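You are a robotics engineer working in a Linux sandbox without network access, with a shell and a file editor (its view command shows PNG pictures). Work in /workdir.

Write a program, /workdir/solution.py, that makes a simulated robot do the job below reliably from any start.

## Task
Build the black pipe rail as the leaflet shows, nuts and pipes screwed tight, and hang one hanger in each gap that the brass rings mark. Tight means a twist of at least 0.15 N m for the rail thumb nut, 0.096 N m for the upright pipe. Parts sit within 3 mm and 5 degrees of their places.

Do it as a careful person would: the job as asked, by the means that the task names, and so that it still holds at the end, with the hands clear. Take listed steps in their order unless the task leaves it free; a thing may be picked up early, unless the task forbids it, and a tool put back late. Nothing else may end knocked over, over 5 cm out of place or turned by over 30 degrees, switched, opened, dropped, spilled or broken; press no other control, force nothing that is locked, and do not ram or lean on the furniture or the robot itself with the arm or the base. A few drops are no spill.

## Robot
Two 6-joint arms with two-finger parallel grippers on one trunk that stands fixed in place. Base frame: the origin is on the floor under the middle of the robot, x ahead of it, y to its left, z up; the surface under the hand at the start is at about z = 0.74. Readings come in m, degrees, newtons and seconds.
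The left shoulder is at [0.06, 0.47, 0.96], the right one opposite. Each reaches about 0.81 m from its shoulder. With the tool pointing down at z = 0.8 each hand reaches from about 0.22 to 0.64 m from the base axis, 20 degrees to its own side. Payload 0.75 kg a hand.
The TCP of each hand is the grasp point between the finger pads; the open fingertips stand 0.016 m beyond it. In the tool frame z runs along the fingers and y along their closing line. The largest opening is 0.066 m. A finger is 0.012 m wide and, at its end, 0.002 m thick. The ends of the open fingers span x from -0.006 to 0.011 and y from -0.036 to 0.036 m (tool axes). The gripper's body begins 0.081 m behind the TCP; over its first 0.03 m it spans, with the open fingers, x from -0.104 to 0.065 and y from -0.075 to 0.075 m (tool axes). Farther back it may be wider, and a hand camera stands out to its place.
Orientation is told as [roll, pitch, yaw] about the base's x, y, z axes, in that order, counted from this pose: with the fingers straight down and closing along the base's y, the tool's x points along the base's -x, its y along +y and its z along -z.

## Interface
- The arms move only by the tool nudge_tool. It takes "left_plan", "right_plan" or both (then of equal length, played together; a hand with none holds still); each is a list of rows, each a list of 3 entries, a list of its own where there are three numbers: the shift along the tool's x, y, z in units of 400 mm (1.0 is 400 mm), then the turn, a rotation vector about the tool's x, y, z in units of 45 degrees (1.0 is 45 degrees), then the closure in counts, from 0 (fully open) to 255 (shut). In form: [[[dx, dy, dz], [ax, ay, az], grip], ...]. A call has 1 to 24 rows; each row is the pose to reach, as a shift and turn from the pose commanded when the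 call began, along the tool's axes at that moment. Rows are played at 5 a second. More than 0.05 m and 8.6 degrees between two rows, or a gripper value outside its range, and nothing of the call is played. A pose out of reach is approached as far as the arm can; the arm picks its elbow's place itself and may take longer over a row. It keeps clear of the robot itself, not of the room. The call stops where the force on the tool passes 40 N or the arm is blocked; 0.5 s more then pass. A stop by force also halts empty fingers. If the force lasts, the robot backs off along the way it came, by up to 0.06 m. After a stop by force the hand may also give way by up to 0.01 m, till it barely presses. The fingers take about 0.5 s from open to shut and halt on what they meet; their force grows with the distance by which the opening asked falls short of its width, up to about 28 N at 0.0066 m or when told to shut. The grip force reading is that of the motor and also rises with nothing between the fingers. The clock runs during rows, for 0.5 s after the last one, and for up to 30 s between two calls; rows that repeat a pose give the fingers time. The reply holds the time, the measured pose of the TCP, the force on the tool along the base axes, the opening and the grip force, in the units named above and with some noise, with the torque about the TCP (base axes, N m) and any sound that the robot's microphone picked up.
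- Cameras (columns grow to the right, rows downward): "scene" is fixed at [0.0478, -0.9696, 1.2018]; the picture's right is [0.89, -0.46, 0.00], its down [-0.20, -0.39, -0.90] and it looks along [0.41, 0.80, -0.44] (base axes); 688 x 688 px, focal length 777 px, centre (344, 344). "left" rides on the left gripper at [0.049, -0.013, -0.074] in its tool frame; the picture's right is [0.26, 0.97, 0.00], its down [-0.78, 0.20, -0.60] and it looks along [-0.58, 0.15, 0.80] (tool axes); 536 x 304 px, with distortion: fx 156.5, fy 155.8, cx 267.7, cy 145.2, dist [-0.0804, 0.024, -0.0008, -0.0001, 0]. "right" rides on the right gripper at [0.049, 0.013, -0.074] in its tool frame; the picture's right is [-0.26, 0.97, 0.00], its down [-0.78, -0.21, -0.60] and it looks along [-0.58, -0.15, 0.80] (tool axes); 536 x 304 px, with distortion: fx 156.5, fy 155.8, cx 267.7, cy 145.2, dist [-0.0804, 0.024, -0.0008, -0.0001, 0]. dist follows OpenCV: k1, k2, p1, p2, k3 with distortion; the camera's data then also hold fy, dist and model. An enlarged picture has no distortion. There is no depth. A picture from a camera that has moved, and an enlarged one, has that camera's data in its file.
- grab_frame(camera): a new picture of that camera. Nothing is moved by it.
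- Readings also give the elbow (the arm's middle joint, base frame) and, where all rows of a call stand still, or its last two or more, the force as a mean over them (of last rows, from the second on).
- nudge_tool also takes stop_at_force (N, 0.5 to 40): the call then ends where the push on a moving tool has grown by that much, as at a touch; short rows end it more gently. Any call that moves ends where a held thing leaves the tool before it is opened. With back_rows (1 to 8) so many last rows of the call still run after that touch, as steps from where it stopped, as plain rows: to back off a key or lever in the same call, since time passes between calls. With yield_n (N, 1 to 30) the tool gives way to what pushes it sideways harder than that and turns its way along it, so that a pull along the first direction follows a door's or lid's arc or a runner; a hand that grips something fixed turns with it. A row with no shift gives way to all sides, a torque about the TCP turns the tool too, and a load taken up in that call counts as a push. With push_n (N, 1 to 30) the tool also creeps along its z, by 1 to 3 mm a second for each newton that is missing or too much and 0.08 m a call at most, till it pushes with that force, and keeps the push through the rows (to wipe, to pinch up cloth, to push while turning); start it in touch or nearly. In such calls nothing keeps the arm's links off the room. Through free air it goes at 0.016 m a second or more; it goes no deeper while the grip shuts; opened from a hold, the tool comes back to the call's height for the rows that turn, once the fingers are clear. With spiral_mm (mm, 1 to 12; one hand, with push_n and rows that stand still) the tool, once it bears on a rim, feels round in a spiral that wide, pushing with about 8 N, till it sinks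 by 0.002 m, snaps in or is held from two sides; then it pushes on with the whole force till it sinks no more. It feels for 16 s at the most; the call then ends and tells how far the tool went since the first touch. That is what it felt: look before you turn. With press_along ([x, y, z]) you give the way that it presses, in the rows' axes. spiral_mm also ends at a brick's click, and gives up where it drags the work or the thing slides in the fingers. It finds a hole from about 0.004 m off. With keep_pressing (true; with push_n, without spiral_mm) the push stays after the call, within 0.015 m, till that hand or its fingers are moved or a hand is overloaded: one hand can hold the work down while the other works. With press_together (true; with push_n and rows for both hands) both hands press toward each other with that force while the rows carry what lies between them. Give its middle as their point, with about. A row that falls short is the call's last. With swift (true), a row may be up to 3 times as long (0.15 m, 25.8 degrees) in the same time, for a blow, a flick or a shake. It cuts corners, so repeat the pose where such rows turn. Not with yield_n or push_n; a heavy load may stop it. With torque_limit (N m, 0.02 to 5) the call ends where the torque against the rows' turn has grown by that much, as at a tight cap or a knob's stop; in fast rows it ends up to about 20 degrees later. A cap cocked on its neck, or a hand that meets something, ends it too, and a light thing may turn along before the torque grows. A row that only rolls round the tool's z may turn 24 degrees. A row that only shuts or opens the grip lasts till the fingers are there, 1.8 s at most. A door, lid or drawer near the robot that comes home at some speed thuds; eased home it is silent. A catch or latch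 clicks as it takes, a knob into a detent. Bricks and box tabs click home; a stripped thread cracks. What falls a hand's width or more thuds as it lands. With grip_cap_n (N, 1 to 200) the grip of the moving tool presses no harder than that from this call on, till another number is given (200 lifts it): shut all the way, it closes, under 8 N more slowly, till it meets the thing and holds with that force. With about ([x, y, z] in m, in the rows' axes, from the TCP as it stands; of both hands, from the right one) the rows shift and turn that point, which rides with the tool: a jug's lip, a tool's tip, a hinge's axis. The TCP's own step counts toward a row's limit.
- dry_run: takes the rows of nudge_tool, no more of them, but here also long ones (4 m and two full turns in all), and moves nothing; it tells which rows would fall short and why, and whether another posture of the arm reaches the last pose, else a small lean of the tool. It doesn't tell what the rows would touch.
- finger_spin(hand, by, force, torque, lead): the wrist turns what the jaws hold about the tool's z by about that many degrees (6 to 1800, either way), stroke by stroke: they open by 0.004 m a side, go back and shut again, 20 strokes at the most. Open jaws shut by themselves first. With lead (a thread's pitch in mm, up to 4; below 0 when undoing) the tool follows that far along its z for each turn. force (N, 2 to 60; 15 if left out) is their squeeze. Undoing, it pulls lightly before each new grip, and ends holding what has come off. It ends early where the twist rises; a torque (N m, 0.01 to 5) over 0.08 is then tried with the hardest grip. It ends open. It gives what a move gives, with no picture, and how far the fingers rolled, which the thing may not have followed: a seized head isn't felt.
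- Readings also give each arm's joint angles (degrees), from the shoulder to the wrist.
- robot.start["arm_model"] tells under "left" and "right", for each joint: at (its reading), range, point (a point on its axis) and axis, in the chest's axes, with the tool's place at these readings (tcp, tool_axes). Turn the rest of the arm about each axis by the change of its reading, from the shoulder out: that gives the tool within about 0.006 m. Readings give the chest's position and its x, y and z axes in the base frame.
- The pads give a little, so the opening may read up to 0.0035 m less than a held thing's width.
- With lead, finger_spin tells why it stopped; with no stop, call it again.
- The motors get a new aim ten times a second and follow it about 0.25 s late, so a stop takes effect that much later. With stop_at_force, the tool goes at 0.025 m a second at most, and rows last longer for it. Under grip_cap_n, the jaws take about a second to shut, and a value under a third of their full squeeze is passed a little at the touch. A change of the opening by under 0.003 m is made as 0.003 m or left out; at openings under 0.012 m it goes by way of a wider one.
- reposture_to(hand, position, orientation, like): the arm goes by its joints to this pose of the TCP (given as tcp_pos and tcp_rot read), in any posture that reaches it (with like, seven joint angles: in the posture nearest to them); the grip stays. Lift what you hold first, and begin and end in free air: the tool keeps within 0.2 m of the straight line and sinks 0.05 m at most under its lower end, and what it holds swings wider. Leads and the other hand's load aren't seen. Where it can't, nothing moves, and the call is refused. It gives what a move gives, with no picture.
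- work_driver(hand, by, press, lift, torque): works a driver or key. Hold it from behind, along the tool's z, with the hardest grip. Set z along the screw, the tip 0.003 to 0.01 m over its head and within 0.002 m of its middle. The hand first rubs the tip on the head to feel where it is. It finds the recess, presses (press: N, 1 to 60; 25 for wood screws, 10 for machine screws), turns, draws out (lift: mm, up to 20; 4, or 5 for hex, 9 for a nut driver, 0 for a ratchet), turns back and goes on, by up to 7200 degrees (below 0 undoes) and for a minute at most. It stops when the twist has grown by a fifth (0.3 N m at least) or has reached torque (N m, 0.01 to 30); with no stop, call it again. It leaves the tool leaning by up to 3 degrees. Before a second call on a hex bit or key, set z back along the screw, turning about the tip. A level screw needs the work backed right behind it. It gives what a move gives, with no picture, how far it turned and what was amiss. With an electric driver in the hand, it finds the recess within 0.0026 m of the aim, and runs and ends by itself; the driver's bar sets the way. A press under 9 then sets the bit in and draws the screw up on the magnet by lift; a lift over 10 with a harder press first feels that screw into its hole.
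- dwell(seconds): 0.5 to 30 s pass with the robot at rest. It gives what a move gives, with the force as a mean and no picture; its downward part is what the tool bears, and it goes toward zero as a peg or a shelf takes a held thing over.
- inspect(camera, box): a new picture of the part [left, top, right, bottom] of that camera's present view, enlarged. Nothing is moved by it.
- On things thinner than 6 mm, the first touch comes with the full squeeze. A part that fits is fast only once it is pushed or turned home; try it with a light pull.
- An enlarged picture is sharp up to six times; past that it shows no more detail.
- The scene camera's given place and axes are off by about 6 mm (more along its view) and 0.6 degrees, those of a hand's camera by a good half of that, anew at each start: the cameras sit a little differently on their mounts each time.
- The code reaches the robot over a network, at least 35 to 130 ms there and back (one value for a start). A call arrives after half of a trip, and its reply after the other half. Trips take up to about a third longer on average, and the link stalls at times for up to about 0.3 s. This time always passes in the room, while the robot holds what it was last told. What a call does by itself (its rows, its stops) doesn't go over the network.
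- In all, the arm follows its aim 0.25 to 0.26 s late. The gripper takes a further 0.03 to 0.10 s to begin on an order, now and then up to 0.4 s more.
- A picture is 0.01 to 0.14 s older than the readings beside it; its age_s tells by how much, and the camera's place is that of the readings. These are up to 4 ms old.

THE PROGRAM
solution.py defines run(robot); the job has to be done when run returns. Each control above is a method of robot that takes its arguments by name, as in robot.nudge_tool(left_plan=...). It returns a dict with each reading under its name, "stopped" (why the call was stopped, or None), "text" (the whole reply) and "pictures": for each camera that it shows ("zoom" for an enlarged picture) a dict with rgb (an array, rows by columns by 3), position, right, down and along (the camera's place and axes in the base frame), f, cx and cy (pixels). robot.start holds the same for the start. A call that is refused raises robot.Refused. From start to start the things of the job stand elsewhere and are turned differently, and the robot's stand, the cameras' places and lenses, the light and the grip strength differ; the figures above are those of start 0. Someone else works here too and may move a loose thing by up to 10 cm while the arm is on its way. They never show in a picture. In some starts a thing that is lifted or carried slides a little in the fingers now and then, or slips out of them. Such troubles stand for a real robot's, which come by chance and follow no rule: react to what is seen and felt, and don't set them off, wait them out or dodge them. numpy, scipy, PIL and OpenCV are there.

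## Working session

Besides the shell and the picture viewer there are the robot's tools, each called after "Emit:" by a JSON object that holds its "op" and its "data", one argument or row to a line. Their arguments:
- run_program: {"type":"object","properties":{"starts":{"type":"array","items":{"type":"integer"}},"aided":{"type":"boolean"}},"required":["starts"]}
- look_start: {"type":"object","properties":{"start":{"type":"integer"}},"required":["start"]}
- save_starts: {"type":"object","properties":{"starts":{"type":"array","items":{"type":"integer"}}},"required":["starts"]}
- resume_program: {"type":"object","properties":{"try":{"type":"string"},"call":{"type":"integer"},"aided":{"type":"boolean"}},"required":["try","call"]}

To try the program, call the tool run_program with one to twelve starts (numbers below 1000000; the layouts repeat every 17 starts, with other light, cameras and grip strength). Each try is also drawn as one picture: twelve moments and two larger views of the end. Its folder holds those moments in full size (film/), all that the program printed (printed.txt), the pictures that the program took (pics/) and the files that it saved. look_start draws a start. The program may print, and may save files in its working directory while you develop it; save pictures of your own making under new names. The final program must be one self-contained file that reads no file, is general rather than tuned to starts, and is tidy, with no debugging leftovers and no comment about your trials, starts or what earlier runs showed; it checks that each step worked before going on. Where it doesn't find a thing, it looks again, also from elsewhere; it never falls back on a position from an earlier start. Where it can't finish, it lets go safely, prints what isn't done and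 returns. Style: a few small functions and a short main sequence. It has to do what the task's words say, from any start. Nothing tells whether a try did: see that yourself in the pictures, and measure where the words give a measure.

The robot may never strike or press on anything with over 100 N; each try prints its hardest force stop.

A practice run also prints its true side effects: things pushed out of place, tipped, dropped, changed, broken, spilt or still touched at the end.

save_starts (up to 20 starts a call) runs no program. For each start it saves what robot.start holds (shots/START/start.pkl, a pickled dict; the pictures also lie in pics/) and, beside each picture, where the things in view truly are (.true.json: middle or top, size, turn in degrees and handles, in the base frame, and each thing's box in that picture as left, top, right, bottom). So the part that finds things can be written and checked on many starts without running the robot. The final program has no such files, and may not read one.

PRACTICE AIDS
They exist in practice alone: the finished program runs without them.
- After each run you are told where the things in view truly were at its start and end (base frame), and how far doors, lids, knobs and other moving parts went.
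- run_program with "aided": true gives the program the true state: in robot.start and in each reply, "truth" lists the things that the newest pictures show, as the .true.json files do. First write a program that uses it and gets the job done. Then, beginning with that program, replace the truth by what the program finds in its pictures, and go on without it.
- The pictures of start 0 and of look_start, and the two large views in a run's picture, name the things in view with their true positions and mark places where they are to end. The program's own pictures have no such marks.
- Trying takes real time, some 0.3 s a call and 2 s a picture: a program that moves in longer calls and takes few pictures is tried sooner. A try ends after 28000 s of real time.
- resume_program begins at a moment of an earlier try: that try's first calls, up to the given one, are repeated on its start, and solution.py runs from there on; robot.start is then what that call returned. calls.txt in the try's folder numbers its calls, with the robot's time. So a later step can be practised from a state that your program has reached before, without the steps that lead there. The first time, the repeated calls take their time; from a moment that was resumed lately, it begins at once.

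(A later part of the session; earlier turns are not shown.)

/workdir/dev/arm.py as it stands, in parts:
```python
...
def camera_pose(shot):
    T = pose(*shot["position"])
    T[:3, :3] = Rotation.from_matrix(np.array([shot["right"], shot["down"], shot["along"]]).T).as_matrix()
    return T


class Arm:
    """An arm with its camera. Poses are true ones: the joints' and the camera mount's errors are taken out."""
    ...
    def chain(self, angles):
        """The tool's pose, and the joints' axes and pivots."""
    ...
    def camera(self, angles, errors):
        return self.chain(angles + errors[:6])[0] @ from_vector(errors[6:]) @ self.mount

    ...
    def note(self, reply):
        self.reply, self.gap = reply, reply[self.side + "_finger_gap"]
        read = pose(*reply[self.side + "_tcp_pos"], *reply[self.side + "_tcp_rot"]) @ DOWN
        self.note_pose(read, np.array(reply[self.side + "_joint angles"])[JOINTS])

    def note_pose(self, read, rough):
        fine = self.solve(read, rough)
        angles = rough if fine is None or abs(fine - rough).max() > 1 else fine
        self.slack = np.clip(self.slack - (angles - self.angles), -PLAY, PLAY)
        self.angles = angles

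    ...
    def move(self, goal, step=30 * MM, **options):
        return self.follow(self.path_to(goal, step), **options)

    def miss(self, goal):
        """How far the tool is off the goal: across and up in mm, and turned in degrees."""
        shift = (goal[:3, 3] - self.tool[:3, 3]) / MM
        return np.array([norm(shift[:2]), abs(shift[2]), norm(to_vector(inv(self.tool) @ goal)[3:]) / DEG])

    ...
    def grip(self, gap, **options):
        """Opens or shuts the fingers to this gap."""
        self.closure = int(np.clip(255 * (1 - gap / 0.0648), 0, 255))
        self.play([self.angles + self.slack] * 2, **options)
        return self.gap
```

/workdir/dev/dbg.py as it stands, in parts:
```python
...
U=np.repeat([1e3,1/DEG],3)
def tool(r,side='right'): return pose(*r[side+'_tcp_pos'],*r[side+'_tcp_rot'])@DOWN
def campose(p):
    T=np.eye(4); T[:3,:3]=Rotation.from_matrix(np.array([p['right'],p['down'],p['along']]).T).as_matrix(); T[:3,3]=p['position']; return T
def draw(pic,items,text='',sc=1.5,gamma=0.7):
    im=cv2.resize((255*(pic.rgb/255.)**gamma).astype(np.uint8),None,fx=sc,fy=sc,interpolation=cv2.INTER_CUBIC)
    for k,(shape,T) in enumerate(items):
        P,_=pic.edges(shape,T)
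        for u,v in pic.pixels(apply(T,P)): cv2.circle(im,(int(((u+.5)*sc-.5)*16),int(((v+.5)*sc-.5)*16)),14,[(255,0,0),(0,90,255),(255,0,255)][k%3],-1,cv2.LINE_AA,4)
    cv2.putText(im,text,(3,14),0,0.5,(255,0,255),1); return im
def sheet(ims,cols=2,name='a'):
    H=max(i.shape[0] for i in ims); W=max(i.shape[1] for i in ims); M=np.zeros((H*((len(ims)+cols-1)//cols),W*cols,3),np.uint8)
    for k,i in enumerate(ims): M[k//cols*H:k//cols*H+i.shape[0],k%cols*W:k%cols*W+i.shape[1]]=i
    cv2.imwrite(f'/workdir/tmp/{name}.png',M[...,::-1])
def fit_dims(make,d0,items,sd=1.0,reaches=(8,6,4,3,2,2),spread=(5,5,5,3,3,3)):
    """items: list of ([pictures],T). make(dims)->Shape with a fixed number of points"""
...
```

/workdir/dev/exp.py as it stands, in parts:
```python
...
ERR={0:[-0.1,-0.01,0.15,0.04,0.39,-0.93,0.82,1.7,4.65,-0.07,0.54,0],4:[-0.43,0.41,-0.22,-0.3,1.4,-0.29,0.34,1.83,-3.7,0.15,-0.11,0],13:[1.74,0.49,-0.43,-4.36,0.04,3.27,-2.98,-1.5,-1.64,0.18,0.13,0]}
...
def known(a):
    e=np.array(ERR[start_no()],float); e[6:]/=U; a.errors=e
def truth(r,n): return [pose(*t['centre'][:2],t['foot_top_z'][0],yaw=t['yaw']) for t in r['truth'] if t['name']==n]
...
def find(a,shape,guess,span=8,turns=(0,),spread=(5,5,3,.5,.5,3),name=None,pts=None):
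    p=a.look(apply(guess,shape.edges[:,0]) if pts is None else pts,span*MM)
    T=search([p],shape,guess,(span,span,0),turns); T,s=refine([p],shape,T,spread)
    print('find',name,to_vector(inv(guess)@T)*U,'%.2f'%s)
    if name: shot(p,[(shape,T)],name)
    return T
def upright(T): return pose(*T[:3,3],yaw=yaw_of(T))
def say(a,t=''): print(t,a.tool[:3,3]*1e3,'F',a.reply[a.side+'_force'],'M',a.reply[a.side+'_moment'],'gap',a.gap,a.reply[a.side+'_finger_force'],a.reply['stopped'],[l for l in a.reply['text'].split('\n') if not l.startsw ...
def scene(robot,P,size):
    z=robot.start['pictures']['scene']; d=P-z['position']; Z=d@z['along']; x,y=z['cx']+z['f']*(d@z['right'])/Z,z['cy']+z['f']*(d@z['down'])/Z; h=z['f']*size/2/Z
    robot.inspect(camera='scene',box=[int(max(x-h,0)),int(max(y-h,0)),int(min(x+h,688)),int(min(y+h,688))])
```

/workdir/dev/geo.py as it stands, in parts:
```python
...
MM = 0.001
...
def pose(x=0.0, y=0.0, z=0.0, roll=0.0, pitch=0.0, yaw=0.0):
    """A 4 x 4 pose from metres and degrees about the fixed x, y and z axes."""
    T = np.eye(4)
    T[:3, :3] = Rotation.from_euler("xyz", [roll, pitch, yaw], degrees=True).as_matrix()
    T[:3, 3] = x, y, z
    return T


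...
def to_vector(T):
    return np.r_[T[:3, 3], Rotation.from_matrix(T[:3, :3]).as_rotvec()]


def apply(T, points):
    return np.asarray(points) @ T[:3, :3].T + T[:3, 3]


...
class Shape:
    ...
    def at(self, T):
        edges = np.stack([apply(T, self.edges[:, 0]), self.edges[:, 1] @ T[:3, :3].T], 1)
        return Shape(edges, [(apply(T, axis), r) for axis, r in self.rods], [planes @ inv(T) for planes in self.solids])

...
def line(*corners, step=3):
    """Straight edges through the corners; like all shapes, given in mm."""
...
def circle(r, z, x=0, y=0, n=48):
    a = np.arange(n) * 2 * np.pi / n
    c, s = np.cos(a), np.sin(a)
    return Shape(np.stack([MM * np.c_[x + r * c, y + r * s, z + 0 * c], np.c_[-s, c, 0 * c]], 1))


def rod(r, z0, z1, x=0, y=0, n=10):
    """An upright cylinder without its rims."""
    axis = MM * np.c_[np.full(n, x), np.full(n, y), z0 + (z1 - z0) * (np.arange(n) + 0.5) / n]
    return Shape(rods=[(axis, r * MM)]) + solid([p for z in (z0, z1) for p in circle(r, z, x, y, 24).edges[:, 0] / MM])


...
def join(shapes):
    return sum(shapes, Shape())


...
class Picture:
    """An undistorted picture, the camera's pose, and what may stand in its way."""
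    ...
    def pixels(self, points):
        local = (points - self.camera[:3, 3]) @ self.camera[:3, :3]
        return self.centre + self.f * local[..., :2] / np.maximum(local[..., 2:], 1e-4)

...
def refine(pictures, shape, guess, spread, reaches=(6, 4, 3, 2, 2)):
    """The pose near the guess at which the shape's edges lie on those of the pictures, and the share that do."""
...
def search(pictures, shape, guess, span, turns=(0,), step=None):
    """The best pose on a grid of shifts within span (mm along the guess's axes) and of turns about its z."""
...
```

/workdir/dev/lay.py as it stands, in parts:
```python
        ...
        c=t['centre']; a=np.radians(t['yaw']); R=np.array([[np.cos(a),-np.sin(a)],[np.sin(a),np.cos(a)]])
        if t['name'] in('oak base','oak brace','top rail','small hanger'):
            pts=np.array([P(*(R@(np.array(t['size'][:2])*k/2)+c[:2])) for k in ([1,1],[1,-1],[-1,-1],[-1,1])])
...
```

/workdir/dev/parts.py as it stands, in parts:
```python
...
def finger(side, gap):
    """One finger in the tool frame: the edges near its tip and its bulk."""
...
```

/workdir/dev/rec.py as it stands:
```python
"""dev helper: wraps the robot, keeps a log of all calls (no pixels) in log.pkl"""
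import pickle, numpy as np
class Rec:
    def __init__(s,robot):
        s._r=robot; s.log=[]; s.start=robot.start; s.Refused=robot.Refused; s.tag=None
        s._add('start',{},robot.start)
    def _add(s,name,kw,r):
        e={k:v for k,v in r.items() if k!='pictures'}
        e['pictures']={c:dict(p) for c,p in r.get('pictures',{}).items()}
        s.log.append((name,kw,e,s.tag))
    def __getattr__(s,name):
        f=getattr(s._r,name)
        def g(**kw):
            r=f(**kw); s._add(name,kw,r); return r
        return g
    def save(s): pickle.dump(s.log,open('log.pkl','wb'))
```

View /workdir/tmp/a.png

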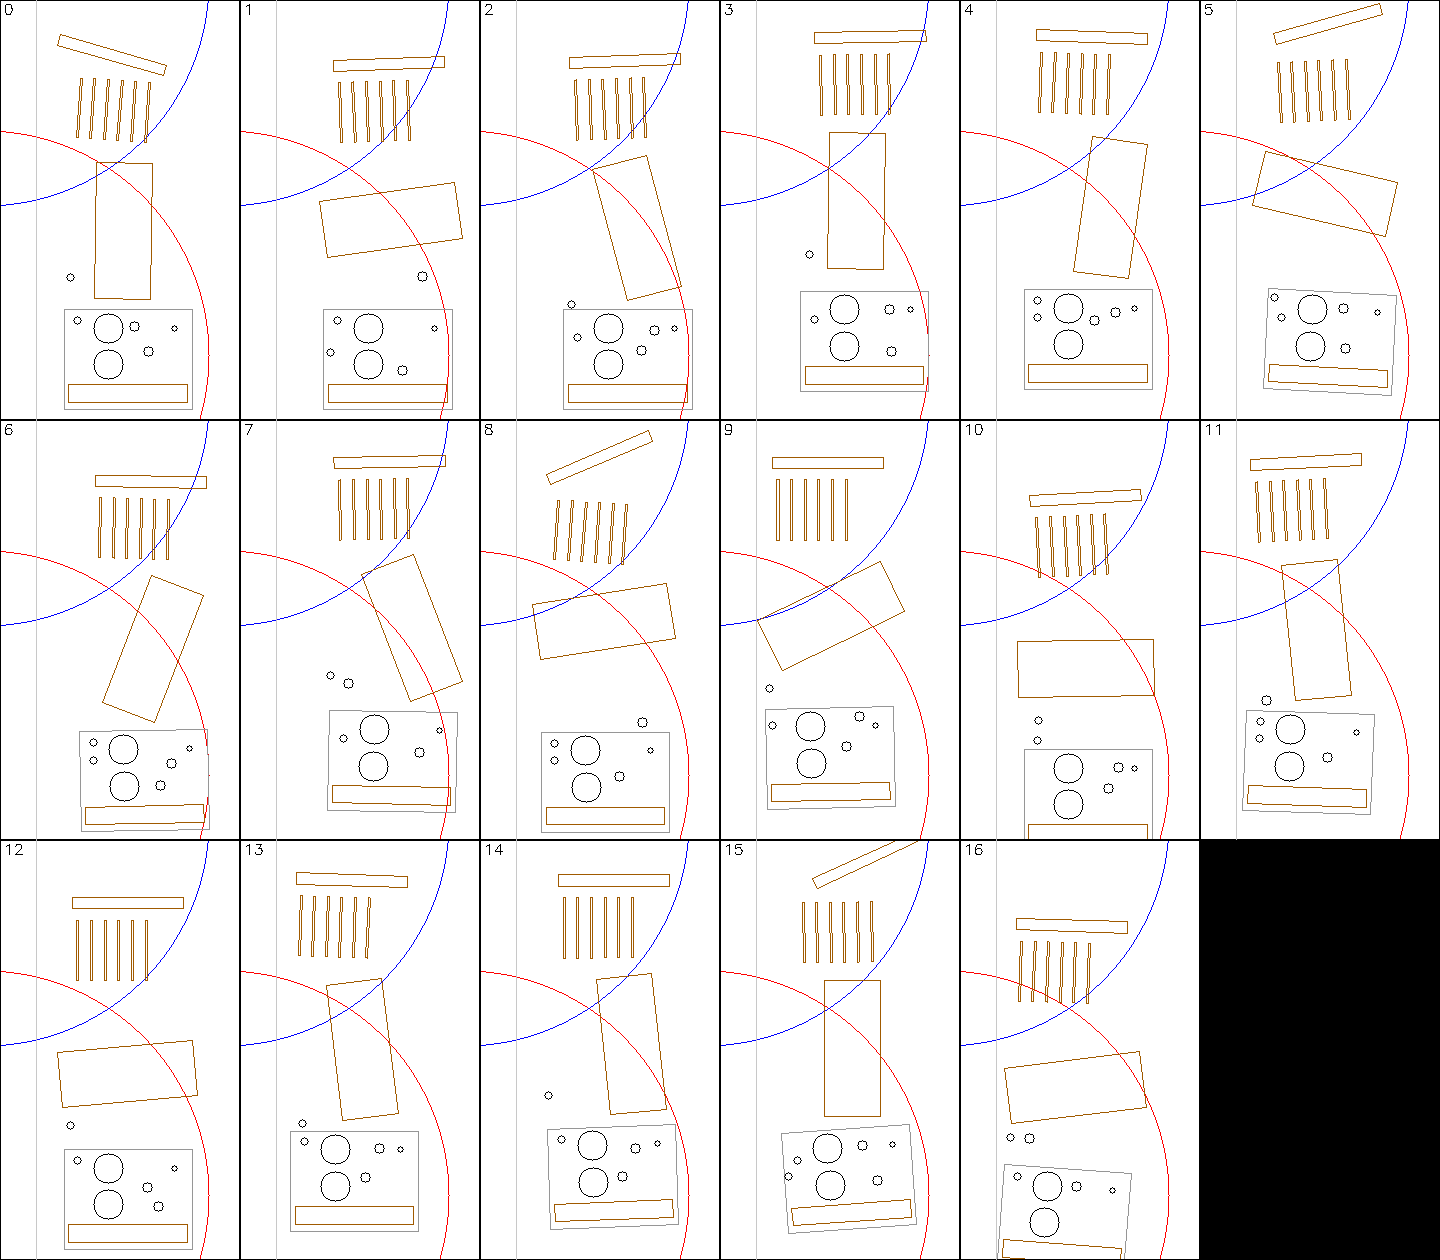

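```bash
cd /workdir; cat > dev/r1.py <<'E'
from exp import *
class R: start=pickle.load(open('/workdir/shots/4/start.pkl','rb'))
L,Rr=Arm(R,'left'),Arm(R,'right')
for a in (L,Rr):
    print(a.side,a.limits.T); T,ax,pv=a.chain(a.rest); print(pv*1e3,ax,T[:3,3]*1e3,a.rest)
E
cd dev; python3 r1.py
```

```text
left [[-175. -104.    2. -175. -105. -175.]
 [ 175.   70.  178.  175.  126.  175.]]
[[  60.1  470.1  912.1]
 [  60.1  470.1  960.1]
 [ 162.5  334.1 1214.2]
 [ 281.9  175.4 1190.5]
 [ 341.6   96.1 1178.6]
 [ 340.1   97.9 1073.9]] [[ 0.    0.   -1.  ]
 [ 0.8   0.6   0.  ]
 [ 0.8   0.6   0.  ]
 [-0.6   0.79  0.12]
 [ 0.8   0.6  -0.  ]
 [ 0.01 -0.02  1.  ]] [338.9  99.6 978.9] [53.04 22.6  74.22  0.02 84.48 52.78]
right [[-175. -104.    2. -175. -105. -175.]
 [ 175.   70.  178.  175.  126.  175.]]
[[  60.1 -469.9  912. ]
 [  60.1 -469.9  960.1]
 [ 119.9 -398.5 1251.4]
 [ 248.1 -245.6 1265.1]
 [ 312.2 -169.1 1272. ]
 [ 310.6 -170.4 1167.2]] [[ 0.    0.    1.  ]
 [-0.77  0.64  0.  ]
 [-0.77  0.64  0.  ]
 [ 0.64  0.76  0.07]
 [-0.77  0.64  0.  ]
 [-0.02 -0.01 -1.  ]] [ 309.2 -171.7 1072.2] [50.04  6.51 79.57  0.2  95.06 49.76]
```

```bash
cd /workdir
cat > solution.py <<'E'
import sys; sys.path.insert(0,'/workdir/dev')
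from exp import *
def over(a,p,tilt=0):
    d=p[:2]-a.pivots[1,:2]
    return pose(*p,yaw=np.arctan2(d[1],d[0])/DEG)@pose(pitch=-tilt)@DOWN@pose(-0.0025,0,-0.012)
@wrap
def run(robot):
    a=Arm(robot,'right'); known(a)
    robot.reposture_to(hand='left',position=[0.3,0.3,1.05],orientation=[0,0,0])
    B=truth(robot.start,'oak base')[0]@pose(z=BOARD)
    if apply(B,[POST,0,0])[1]>B[1,3]: B=B@pose(yaw=180)
    a.grip(0.03)
    for s,goal in (((POST,-STUD,0.009),(0.30,-0.19)),((-POST,STUD,0.009),(0.50,-0.11))):
        p=apply(B,s); tilt=0 if s[0]>0 else 30
        G=over(a,p,tilt)
        a.move(pose(z=0.12)@G); a.move(pose(z=0.04)@G)
        B=upright(find(a,BASE,B,name='b%d'%tilt,pts=apply(B,[(s[0]*1.3,0.07,0),(s[0]*.6,-0.07,0)]))); p=apply(B,s); G=over(a,p,tilt)
        a.move(pose(z=0.02)@G,10*MM); a.move(G,10*MM); print(a.miss(G)); a.grip(0); say(a,'grip'); scene(robot,p,0.15)
        G=a.tool; d=np.r_[goal-p[:2],0]
        for k in (0.25,0.5,0.75,1):
            a.move(pose(*d*k)@G,8*MM); say(a,'drag'); print(a.miss(pose(*d*k)@G))
            r=robot.grab_frame(camera='scene'); t=[t for t in r['truth'] if t['name']=='oak base'][0]; print(t['centre'],t['yaw'],t['tilt'])
        B2=truth(r,'oak base')[0]@pose(z=BOARD); B=B2 if B2[:3,0]@B[:3,0]>0 else B2@pose(yaw=180)
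        a.grip(0.03); a.move(pose(z=0.12)@a.tool)
E
```

```text
(no output)
```

Emit:
{"op": "run_program", "data": {
  "starts": [4],
  "aided": true
}}

```text
start 4: the program ran to its end; ended at 36 s after 36 calls; force stops 0; side effects: none; picture: runs/009_start4/film.png
truly, at the start (base frame, m): oak base middle [0.476, -0.099, 0.761], turned -98.0 degrees; pipe flange middle [0.372, -0.35, 0.752], turned -90.0 degrees; brass collar middle [0.489, -0.36, 0.754], turned 63.0 degrees; pipe flange middle [0.372, -0.442, 0.752], turned -90.0 degrees; brass collar middle [0.437, -0.38, 0.754], turned -10.0 degrees; oak brace middle [0.42, -0.514, 0.763], turned 0.0 degrees; top rail middle [0.43, 0.327, 0.765], turned -2.0 degrees; small hanger middle [0.301, 0.214, 0.796], turned -2.0 degrees; small hanger middle [0.335, 0.213, 0.796], turned -2.0 degrees; small hanger middle [0.369, 0.212, 0.796], turned -2.0 degrees; small hanger middle [0.403, 0.21, 0.796], turned -2.0 degrees; small hanger middle [0.437, 0.209, 0.796], turned -2.0 degrees; small hanger middle [0.471, 0.208, 0.796], turned -2.0 degrees; rail thumb nut middle [0.295, -0.331, 0.754], turned -90.0 degrees; rail thumb nut middle [0.295, -0.374, 0.754], turned -90.0 degrees; upright pipe middle [0.535, -0.35, 0.819], turned -90.0 degrees
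truly, at the end (base frame, m): oak base middle [0.389, -0.159, 0.761], turned -145.0 degrees; pipe flange middle [0.368, -0.358, 0.752], turned -88.0 degrees; brass collar middle [0.485, -0.365, 0.754], turned 65.0 degrees; pipe flange middle [0.371, -0.451, 0.752], turned -88.0 degrees; brass collar middle [0.434, -0.387, 0.754], turned -8.0 degrees; oak brace middle [0.422, -0.521, 0.763], turned 2.0 degrees; top rail middle [0.43, 0.327, 0.765], turned -2.0 degrees; small hanger middle [0.301, 0.214, 0.796], turned -2.0 degrees; small hanger middle [0.335, 0.213, 0.796], turned -2.0 degrees; small hanger middle [0.369, 0.212, 0.796], turned -2.0 degrees; small hanger middle [0.403, 0.21, 0.796], turned -2.0 degrees; small hanger middle [0.437, 0.209, 0.796], turned -2.0 degrees; small hanger middle [0.471, 0.208, 0.796], turned -2.0 degrees; rail thumb nut middle [0.29, -0.344, 0.754], turned -88.0 degrees; rail thumb nut middle [0.291, -0.387, 0.754], turned -88.0 degrees; upright pipe middle [0.53, -0.354, 0.819], turned -88.0 degrees
find b0 [ 3.19 -1.49  0.31 -0.03  0.01  0.09] 0.88
[2.24 1.61 0.39]
grip [ 431.28 -221.95  779.2 ] F [2.0, 0.9, 1.8] M [0.09, 0.14, 0.06] gap 0.005 33.3 None []
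drag [ 401.66 -217.73  776.63] F [8.8, 4.1, -6.0] M [-0.05, 0.2, 0.07] gap 0.0053 32.8 None []
[4.6  2.57 0.81]
[0.46, -0.1, 0.761] -103.0 0
drag [ 363.16 -203.85  777.24] F [8.0, 6.3, -9.4] M [-0.01, 0.1, 0.01] gap 0.005 32.8 None []
[4.14 1.97 0.45]
[0.437, -0.095, 0.762] -111.0 0
drag [ 332.12 -195.19  779.71] F [7.4, 6.4, -9.3] M [-0.01, 0.17, 0.08] gap 0.005 32.9 None []
[3.65 0.51 0.6 ]
[0.417, -0.095, 0.763] -117.0 1
drag [ 300.54 -187.08  780.8 ] F [7.6, 6.8, -8.4] M [-0.08, 0.05, 0.15] gap 0.005 32.7 None []
[3.36 1.59 0.46]
[0.395, -0.096, 0.763] -123.0 1
find b30 [ 3.69 -0.37 -0.24 -0.29  0.01 -0.45] 0.82
[2.51 1.48 0.53]
grip [482.85 -13.29 778.91] F [1.3, 0.6, 6.1] M [-0.21, 0.19, 0.01] gap 0.005 33.0 None []
drag [481.01 -29.21 778.93] F [8.6, 13.1, -3.6] M [-0.09, 0.08, -0.09] gap 0.0053 33.0 None []
[10.66  0.02  0.73]
[0.391, -0.109, 0.761] -125.0 0
drag [489.13 -59.26 778.82] F [7.9, 12.0, -5.4] M [0.16, 0.03, -0.11] gap 0.0053 33.0 None []
[4.2  0.09 0.74]
[0.392, -0.129, 0.762] -131.0 0
drag [496.69 -91.6  778.46] F [7.3, 10.3, -3.9] M [0.22, 0.16, 0.05] gap 0.0053 32.8 None []
[4.19 0.44 0.47]
[0.39, -0.146, 0.761] -139.0 0
drag [ 501.09 -117.52  778.52] F [7.9, 8.8, -5.6] M [0.15, 0.09, -0.05] gap 0.0053 32.8 None []
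[5.31 0.39 0.67]
[0.389, -0.159, 0.761] -145.0 0
```

View /workdir/runs/009_start4/film.png

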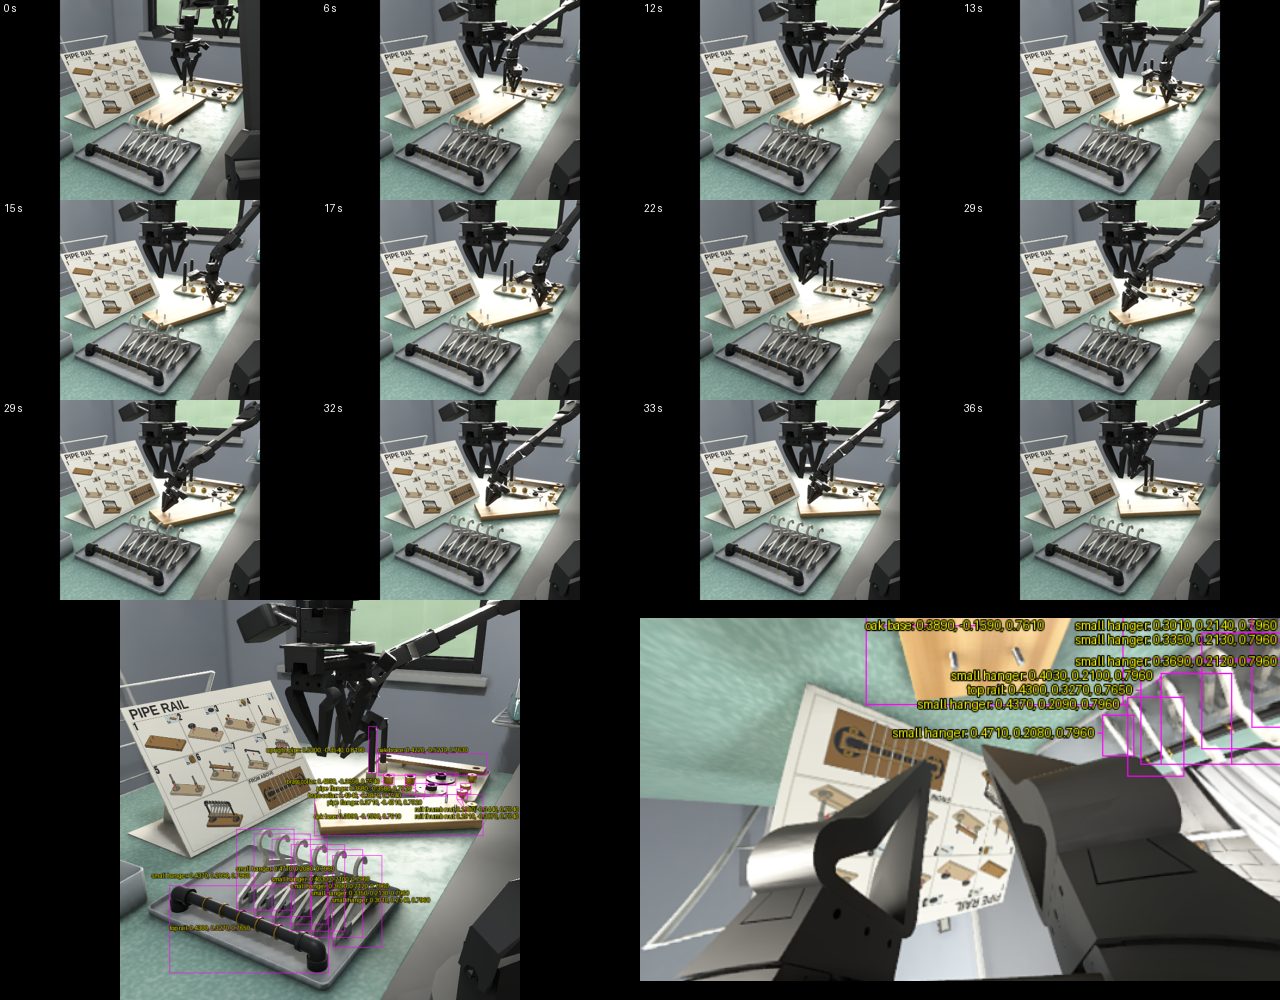

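```bash
cd /workdir
cat > dev/v5.py <<'E'
from exp import *
L=pickle.load(open('/workdir/runs/005_start4/log.pkl','rb'))
ims=[]
for i in [95,99,103,107,-5,-4,-3,-2,-1]:
    n,kw,r,t=L[i]; p=list(r['pictures'].values())[0]; print(i,n,kw,p['rgb'].shape,p['f'])
    im=(255*(p['rgb']/255.)**0.7).astype(np.uint8); s=min(536/im.shape[1],400/im.shape[0]); ims.append(cv2.resize(im,None,fx=s,fy=s))
sheet(ims,3)
E
cd dev; python3 v5.py
```

```text
95 inspect {'camera': 'left', 'box': [182, 0, 346, 162]} (306, 536, 3) 277.3
99 inspect {'camera': 'left', 'box': [228, 89, 293, 153]} (306, 536, 3) 735.4
103 inspect {'camera': 'left', 'box': [207, 66, 306, 165]} (306, 536, 3) 469.7
107 inspect {'camera': 'left', 'box': [233, 95, 280, 143]} (306, 536, 3) 981.2
-5 inspect {'camera': 'scene', 'box': [344, 420, 484, 560]} (688, 688, 3) 4119.1
-4 inspect {'camera': 'scene', 'box': [345, 388, 485, 528]} (688, 688, 3) 4119.1
-3 inspect {'camera': 'scene', 'box': [27, 433, 167, 573]} (688, 688, 3) 4119.1
-2 inspect {'camera': 'scene', 'box': [140, 475, 280, 615]} (688, 688, 3) 4119.1
-1 inspect {'camera': 'scene', 'box': [273, 525, 413, 665]} (688, 688, 3) 4119.1
```

View /workdir/tmp/a.png

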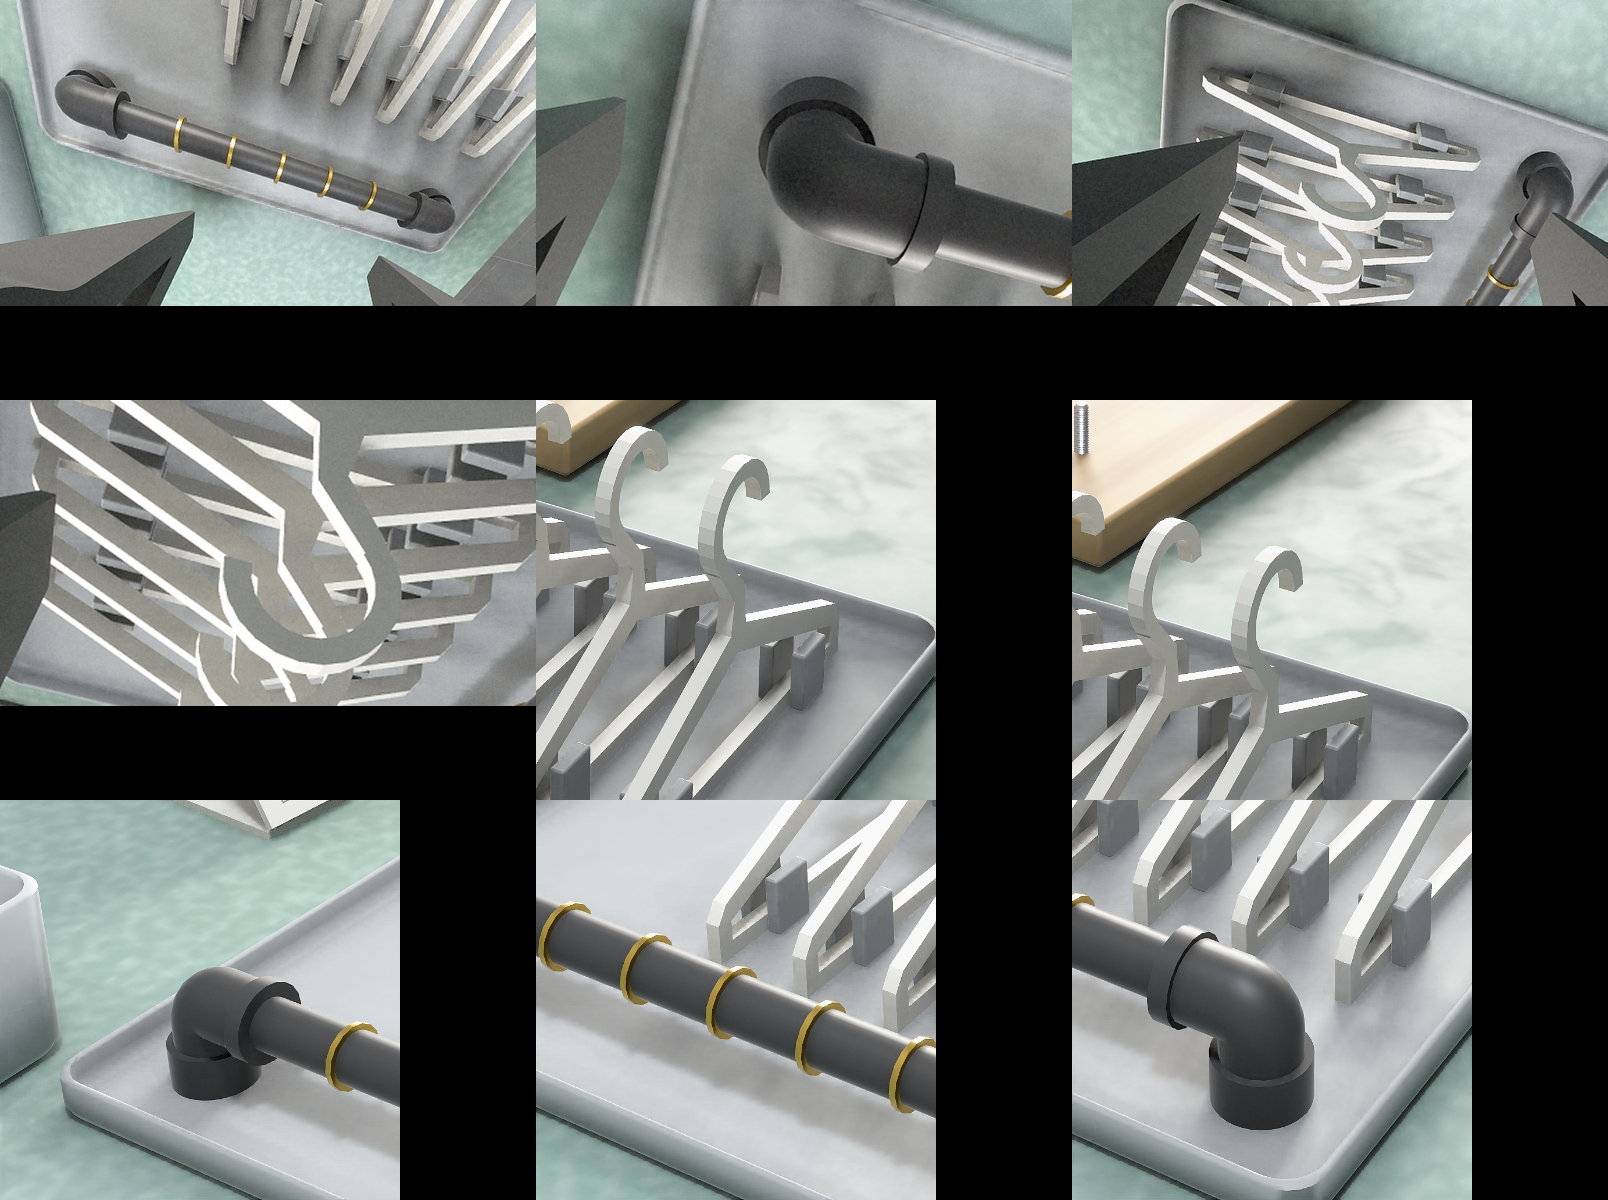

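```bash
cd /workdir; cat > dev/v6.py <<'E'
from exp import *
L=pickle.load(open('/workdir/runs/005_start4/log.pkl','rb'))
def pic(i):
    p=list(L[i][2]['pictures'].values())[0]; return Picture(p,campose(p))
def rect(p,T,x0,x1,z0,z1,s=6):
    X,Z=np.meshgrid(np.arange(x0*s,x1*s)/s,np.arange(z1*s,z0*s,-1)/s)
    uv=p.pixels(apply(T,np.stack([X,0*X,Z],-1)*MM)).astype(np.float32)
    im=cv2.remap((255*(p.rgb/255.)**0.7).astype(np.uint8),uv,None,cv2.INTER_CUBIC)
    for x in range(x0,x1,10):
        for z in range(z0,z1,10): cv2.circle(im,((x-x0)*s,(z1-z)*s),2 if x*z else 3,(255,0,0),-1)
    return im
if __name__=='__main__':
    T=pose(0.301,0.214,0.744,yaw=88)@pose(y=0.0025)
    sheet([rect(pic(103),T,-90,90,-10,120,5),rect(pic(107),T,-50,50,40,120,8)],2)
E
cd dev; python3 v6.py
```

```text
Traceback (most recent call last):
  File "/workdir/dev/v6.py", line 14, in <module>
    sheet([rect(pic(103),T,-90,90,-10,120,5),rect(pic(107),T,-50,50,40,120,8)],2)
                ~~~^^^^^
  File "/workdir/dev/v6.py", line 4, in pic
    p=list(L[i][2]['pictures'].values())[0]; return Picture(p,campose(p))
                                                              ^^^^^^^
NameError: name 'campose' is not defined
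```

View /workdir/tmp/a.png

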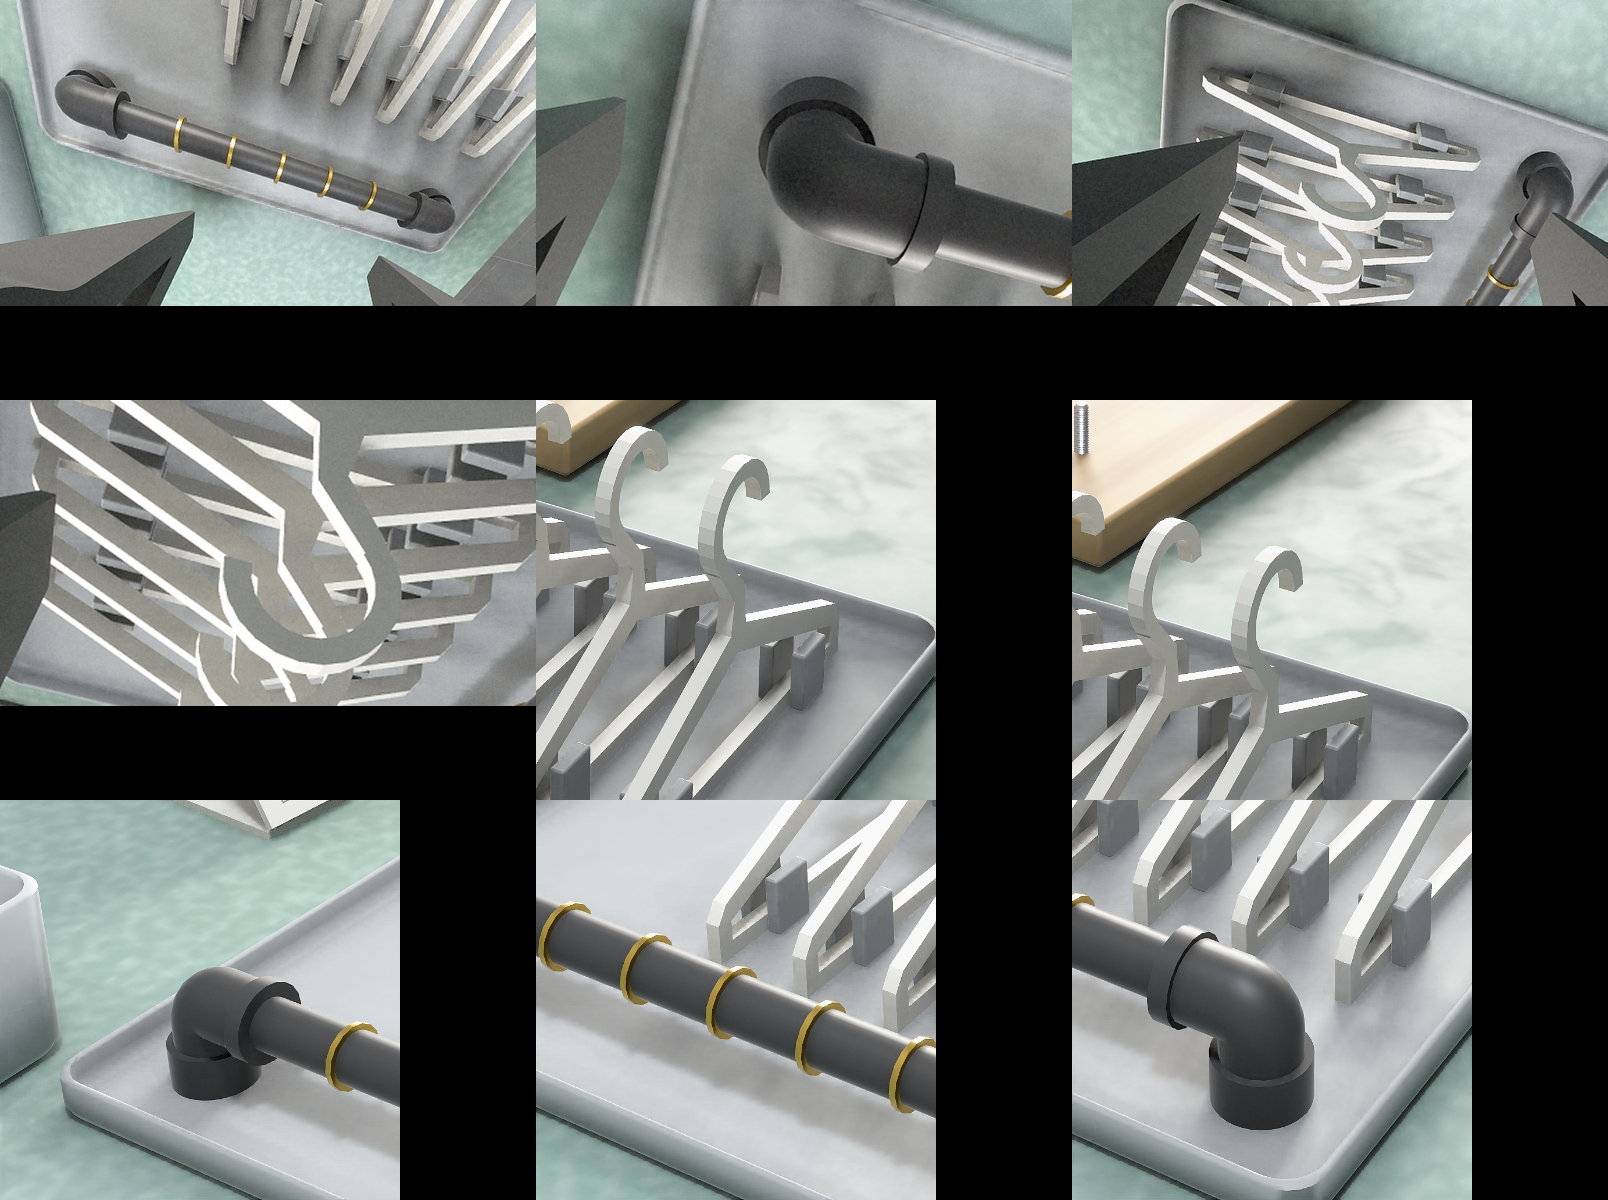

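```bash
cd /workdir/dev; sed -i 's/campose(p)/camera_pose(p)/' v6.py; rm ../tmp/a.png; python3 v6.py
```

```text
(no output)
```

View /workdir/tmp/a.png

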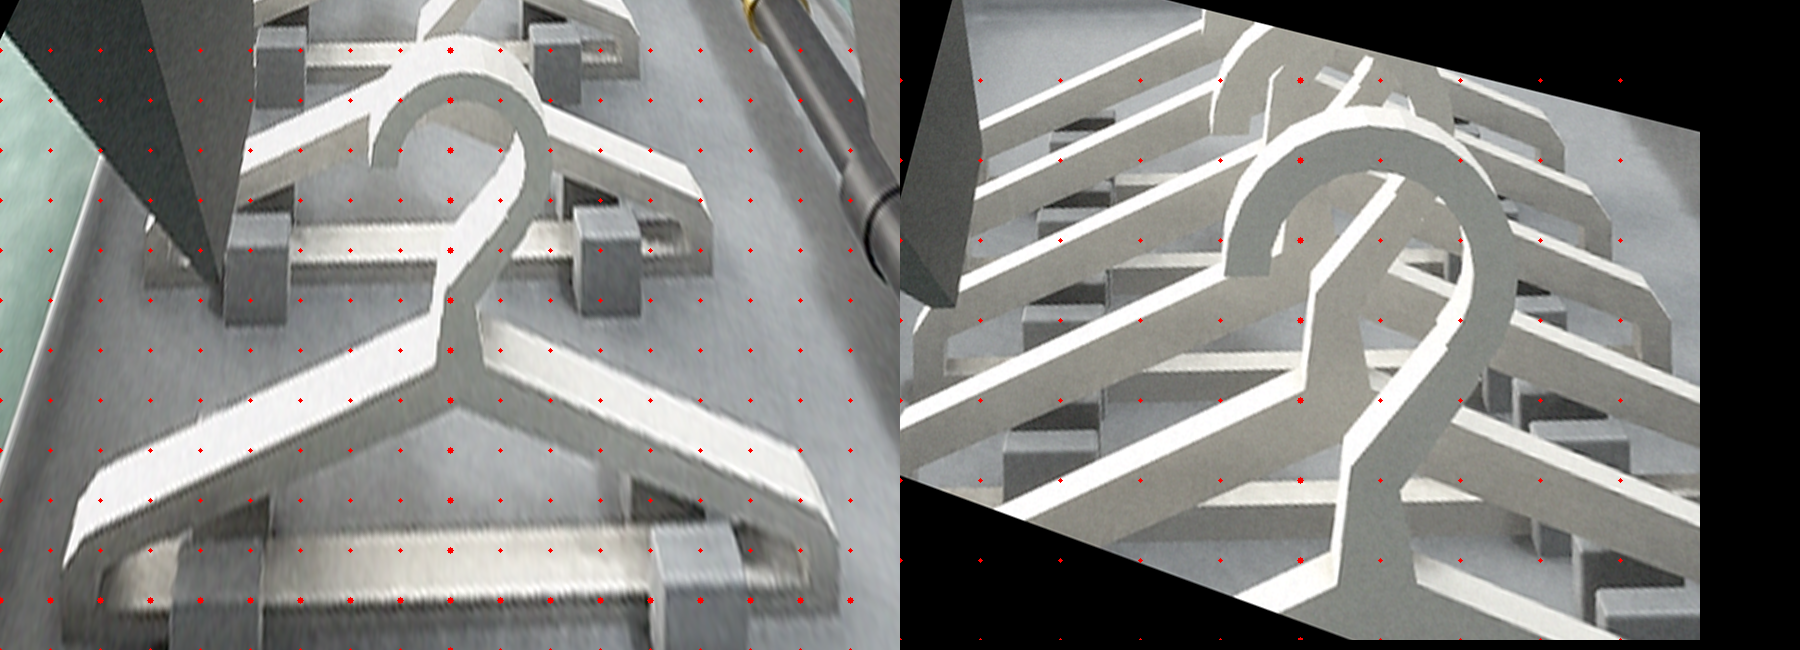

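```bash
cd /workdir; cat > dev/v7.py <<'E'
from exp import *
from dbg import fit_dims
L=pickle.load(open('/workdir/runs/005_start4/log.pkl','rb'))
class R: start=L[0][2]
A={s:Arm(R,s) for s in('left','right')}; e=np.array(ERR[4],float); e[6:]/=U; A['right'].errors=e
def pic(i):
    n,kw,r,t=L[i]; p=r['pictures']['zoom']
    if kw['camera']=='scene': return Picture(p,camera_pose(p))
    a=A[kw['camera']]
    j=max(k for k in range(i+1) if a.side+'_tcp_pos' in L[k][2]); a.note(L[j][2])
    a.note_pose(pose(*-a.lens_offset)@camera_pose(p)@inv(a.mount),a.angles)
    return Picture(p,a.camera(a.angles,a.errors),join(finger(s,a.gap)[1] for s in(1,-1)).at(a.tool))
ims=[]
def go(make,d0,idx,T0,span=(10,10,0),turns=(0,),spread=(5,5,1,1,1,3),sd=1.0):
    items=[]
    for i in idx:
        p=pic(i); T=search([p],make(d0),T0,span,turns); T,s=refine([p],make(d0),T,spread); items.append(([p],T)); print(i,'%.2f'%s,to_vector(inv(T0)@T)*U)
    S,Ts=fit_dims(make,d0,items,sd=sd,spread=spread)
    for (ps,_),T in zip(items,Ts): ims.append(draw(ps[0],[(S,T)],sc=536/ps[0].rgb.shape[1])[:400])
if __name__=='__main__':
  go(lambda d:rod(d[0],28,147,n=30)+circle(d[1],150)+circle(d[0],150-d[2]),[8.5,6.5,2],[67,71],pose(0.535,-0.35,0.744),spread=(5,5,.3,.3,.3,1))
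  def brace(d):
    top=[(d[0]*i,d[1]*j,0) for i,j in((1,1),(-1,1),(-1,-1),(1,-1),(1,1))]
    return join(line(a,b,step=norm(np.subtract(a,b))/n) for a,b,n in zip(top,top[1:],(50,10,50,10)))+circle(d[2],0,125)+circle(d[2],0,-125)
  go(brace,[148,22,10],[75,79],pose(0.42,-0.514,0.768),spread=(5,5,.3,.3,.3,2))
  def rail(d):
    h,r,ring,pitch,bead,b0,b1,sr,sh,er=d
    X=pose(0,0,h*MM,pitch=90)
    tube=rod(r,-b0,b0,n=50)+join(circle(ring,pitch*k+e,n=24) for k in range(-2,3) for e in(-1,1))+join(rod(bead,*sorted((s*b0,s*b1)),n=3)+circle(bead,s*b0,n=32)+circle(bead,s*b1,n=32)+rod(er,*sorted((s*b1,s*115)),n=5) for s in(1,-1))
    return tube.at(X)+join(rod(sr,0,sh,x,n=5)+circle(sr,0,x,n=32)+circle(sr,sh,x,n=32)+rod(er,sh,h-8,x,n=2) for x in(125,-125))
  go(rail,[28,8.5,10.5,30,13,93,99,14,14,11.5],[95,99,-3,-1],pose(0.43,0.327,0.744,yaw=-2),span=(12,12,6),turns=(-2,0,2),spread=(5,5,5,1,1,2),sd=2.)
  sheet(ims,3)
E
cd dev; rm ../tmp/a.png; python3 v7.py
```

```text
67 0.45 [-4.7  -4.55 -0.02 -0.12 -0.06  0.  ]
71 0.40 [-4.91 -4.59 -0.01  0.08  0.02  0.  ]
dims [8.31 6.81 2.02] +- [0.03 0.04 0.12] med 0.23
75 0.63 [-4.54 -3.53 -0.08  0.03 -0.16 -0.46]
79 0.66 [-4.9  -4.29 -0.08 -0.1  -0.15 -0.59]
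dims [147.79  21.93   9.69] +- [0.12 0.1  0.05] med 0.16
95 0.48 [-8.1  -0.42  5.81  0.02 -0.43 -1.3 ]
99 0.46 [ 3.51 -6.01  4.44 -0.41  0.   -0.32]
-3 0.49 [ 0.33  4.49 -3.42  0.02 -0.34  1.29]
-1 0.45 [ 1.76  1.85 -7.5   0.35 -0.09  1.31]
dims [28.05  8.34 10.3  30.87 12.99 95.08 97.94 13.82 13.97 11.38] +- [0.25 0.06 0.09 0.14 0.08 0.27 0.2  0.08 0.19 0.08] med 0.55
```

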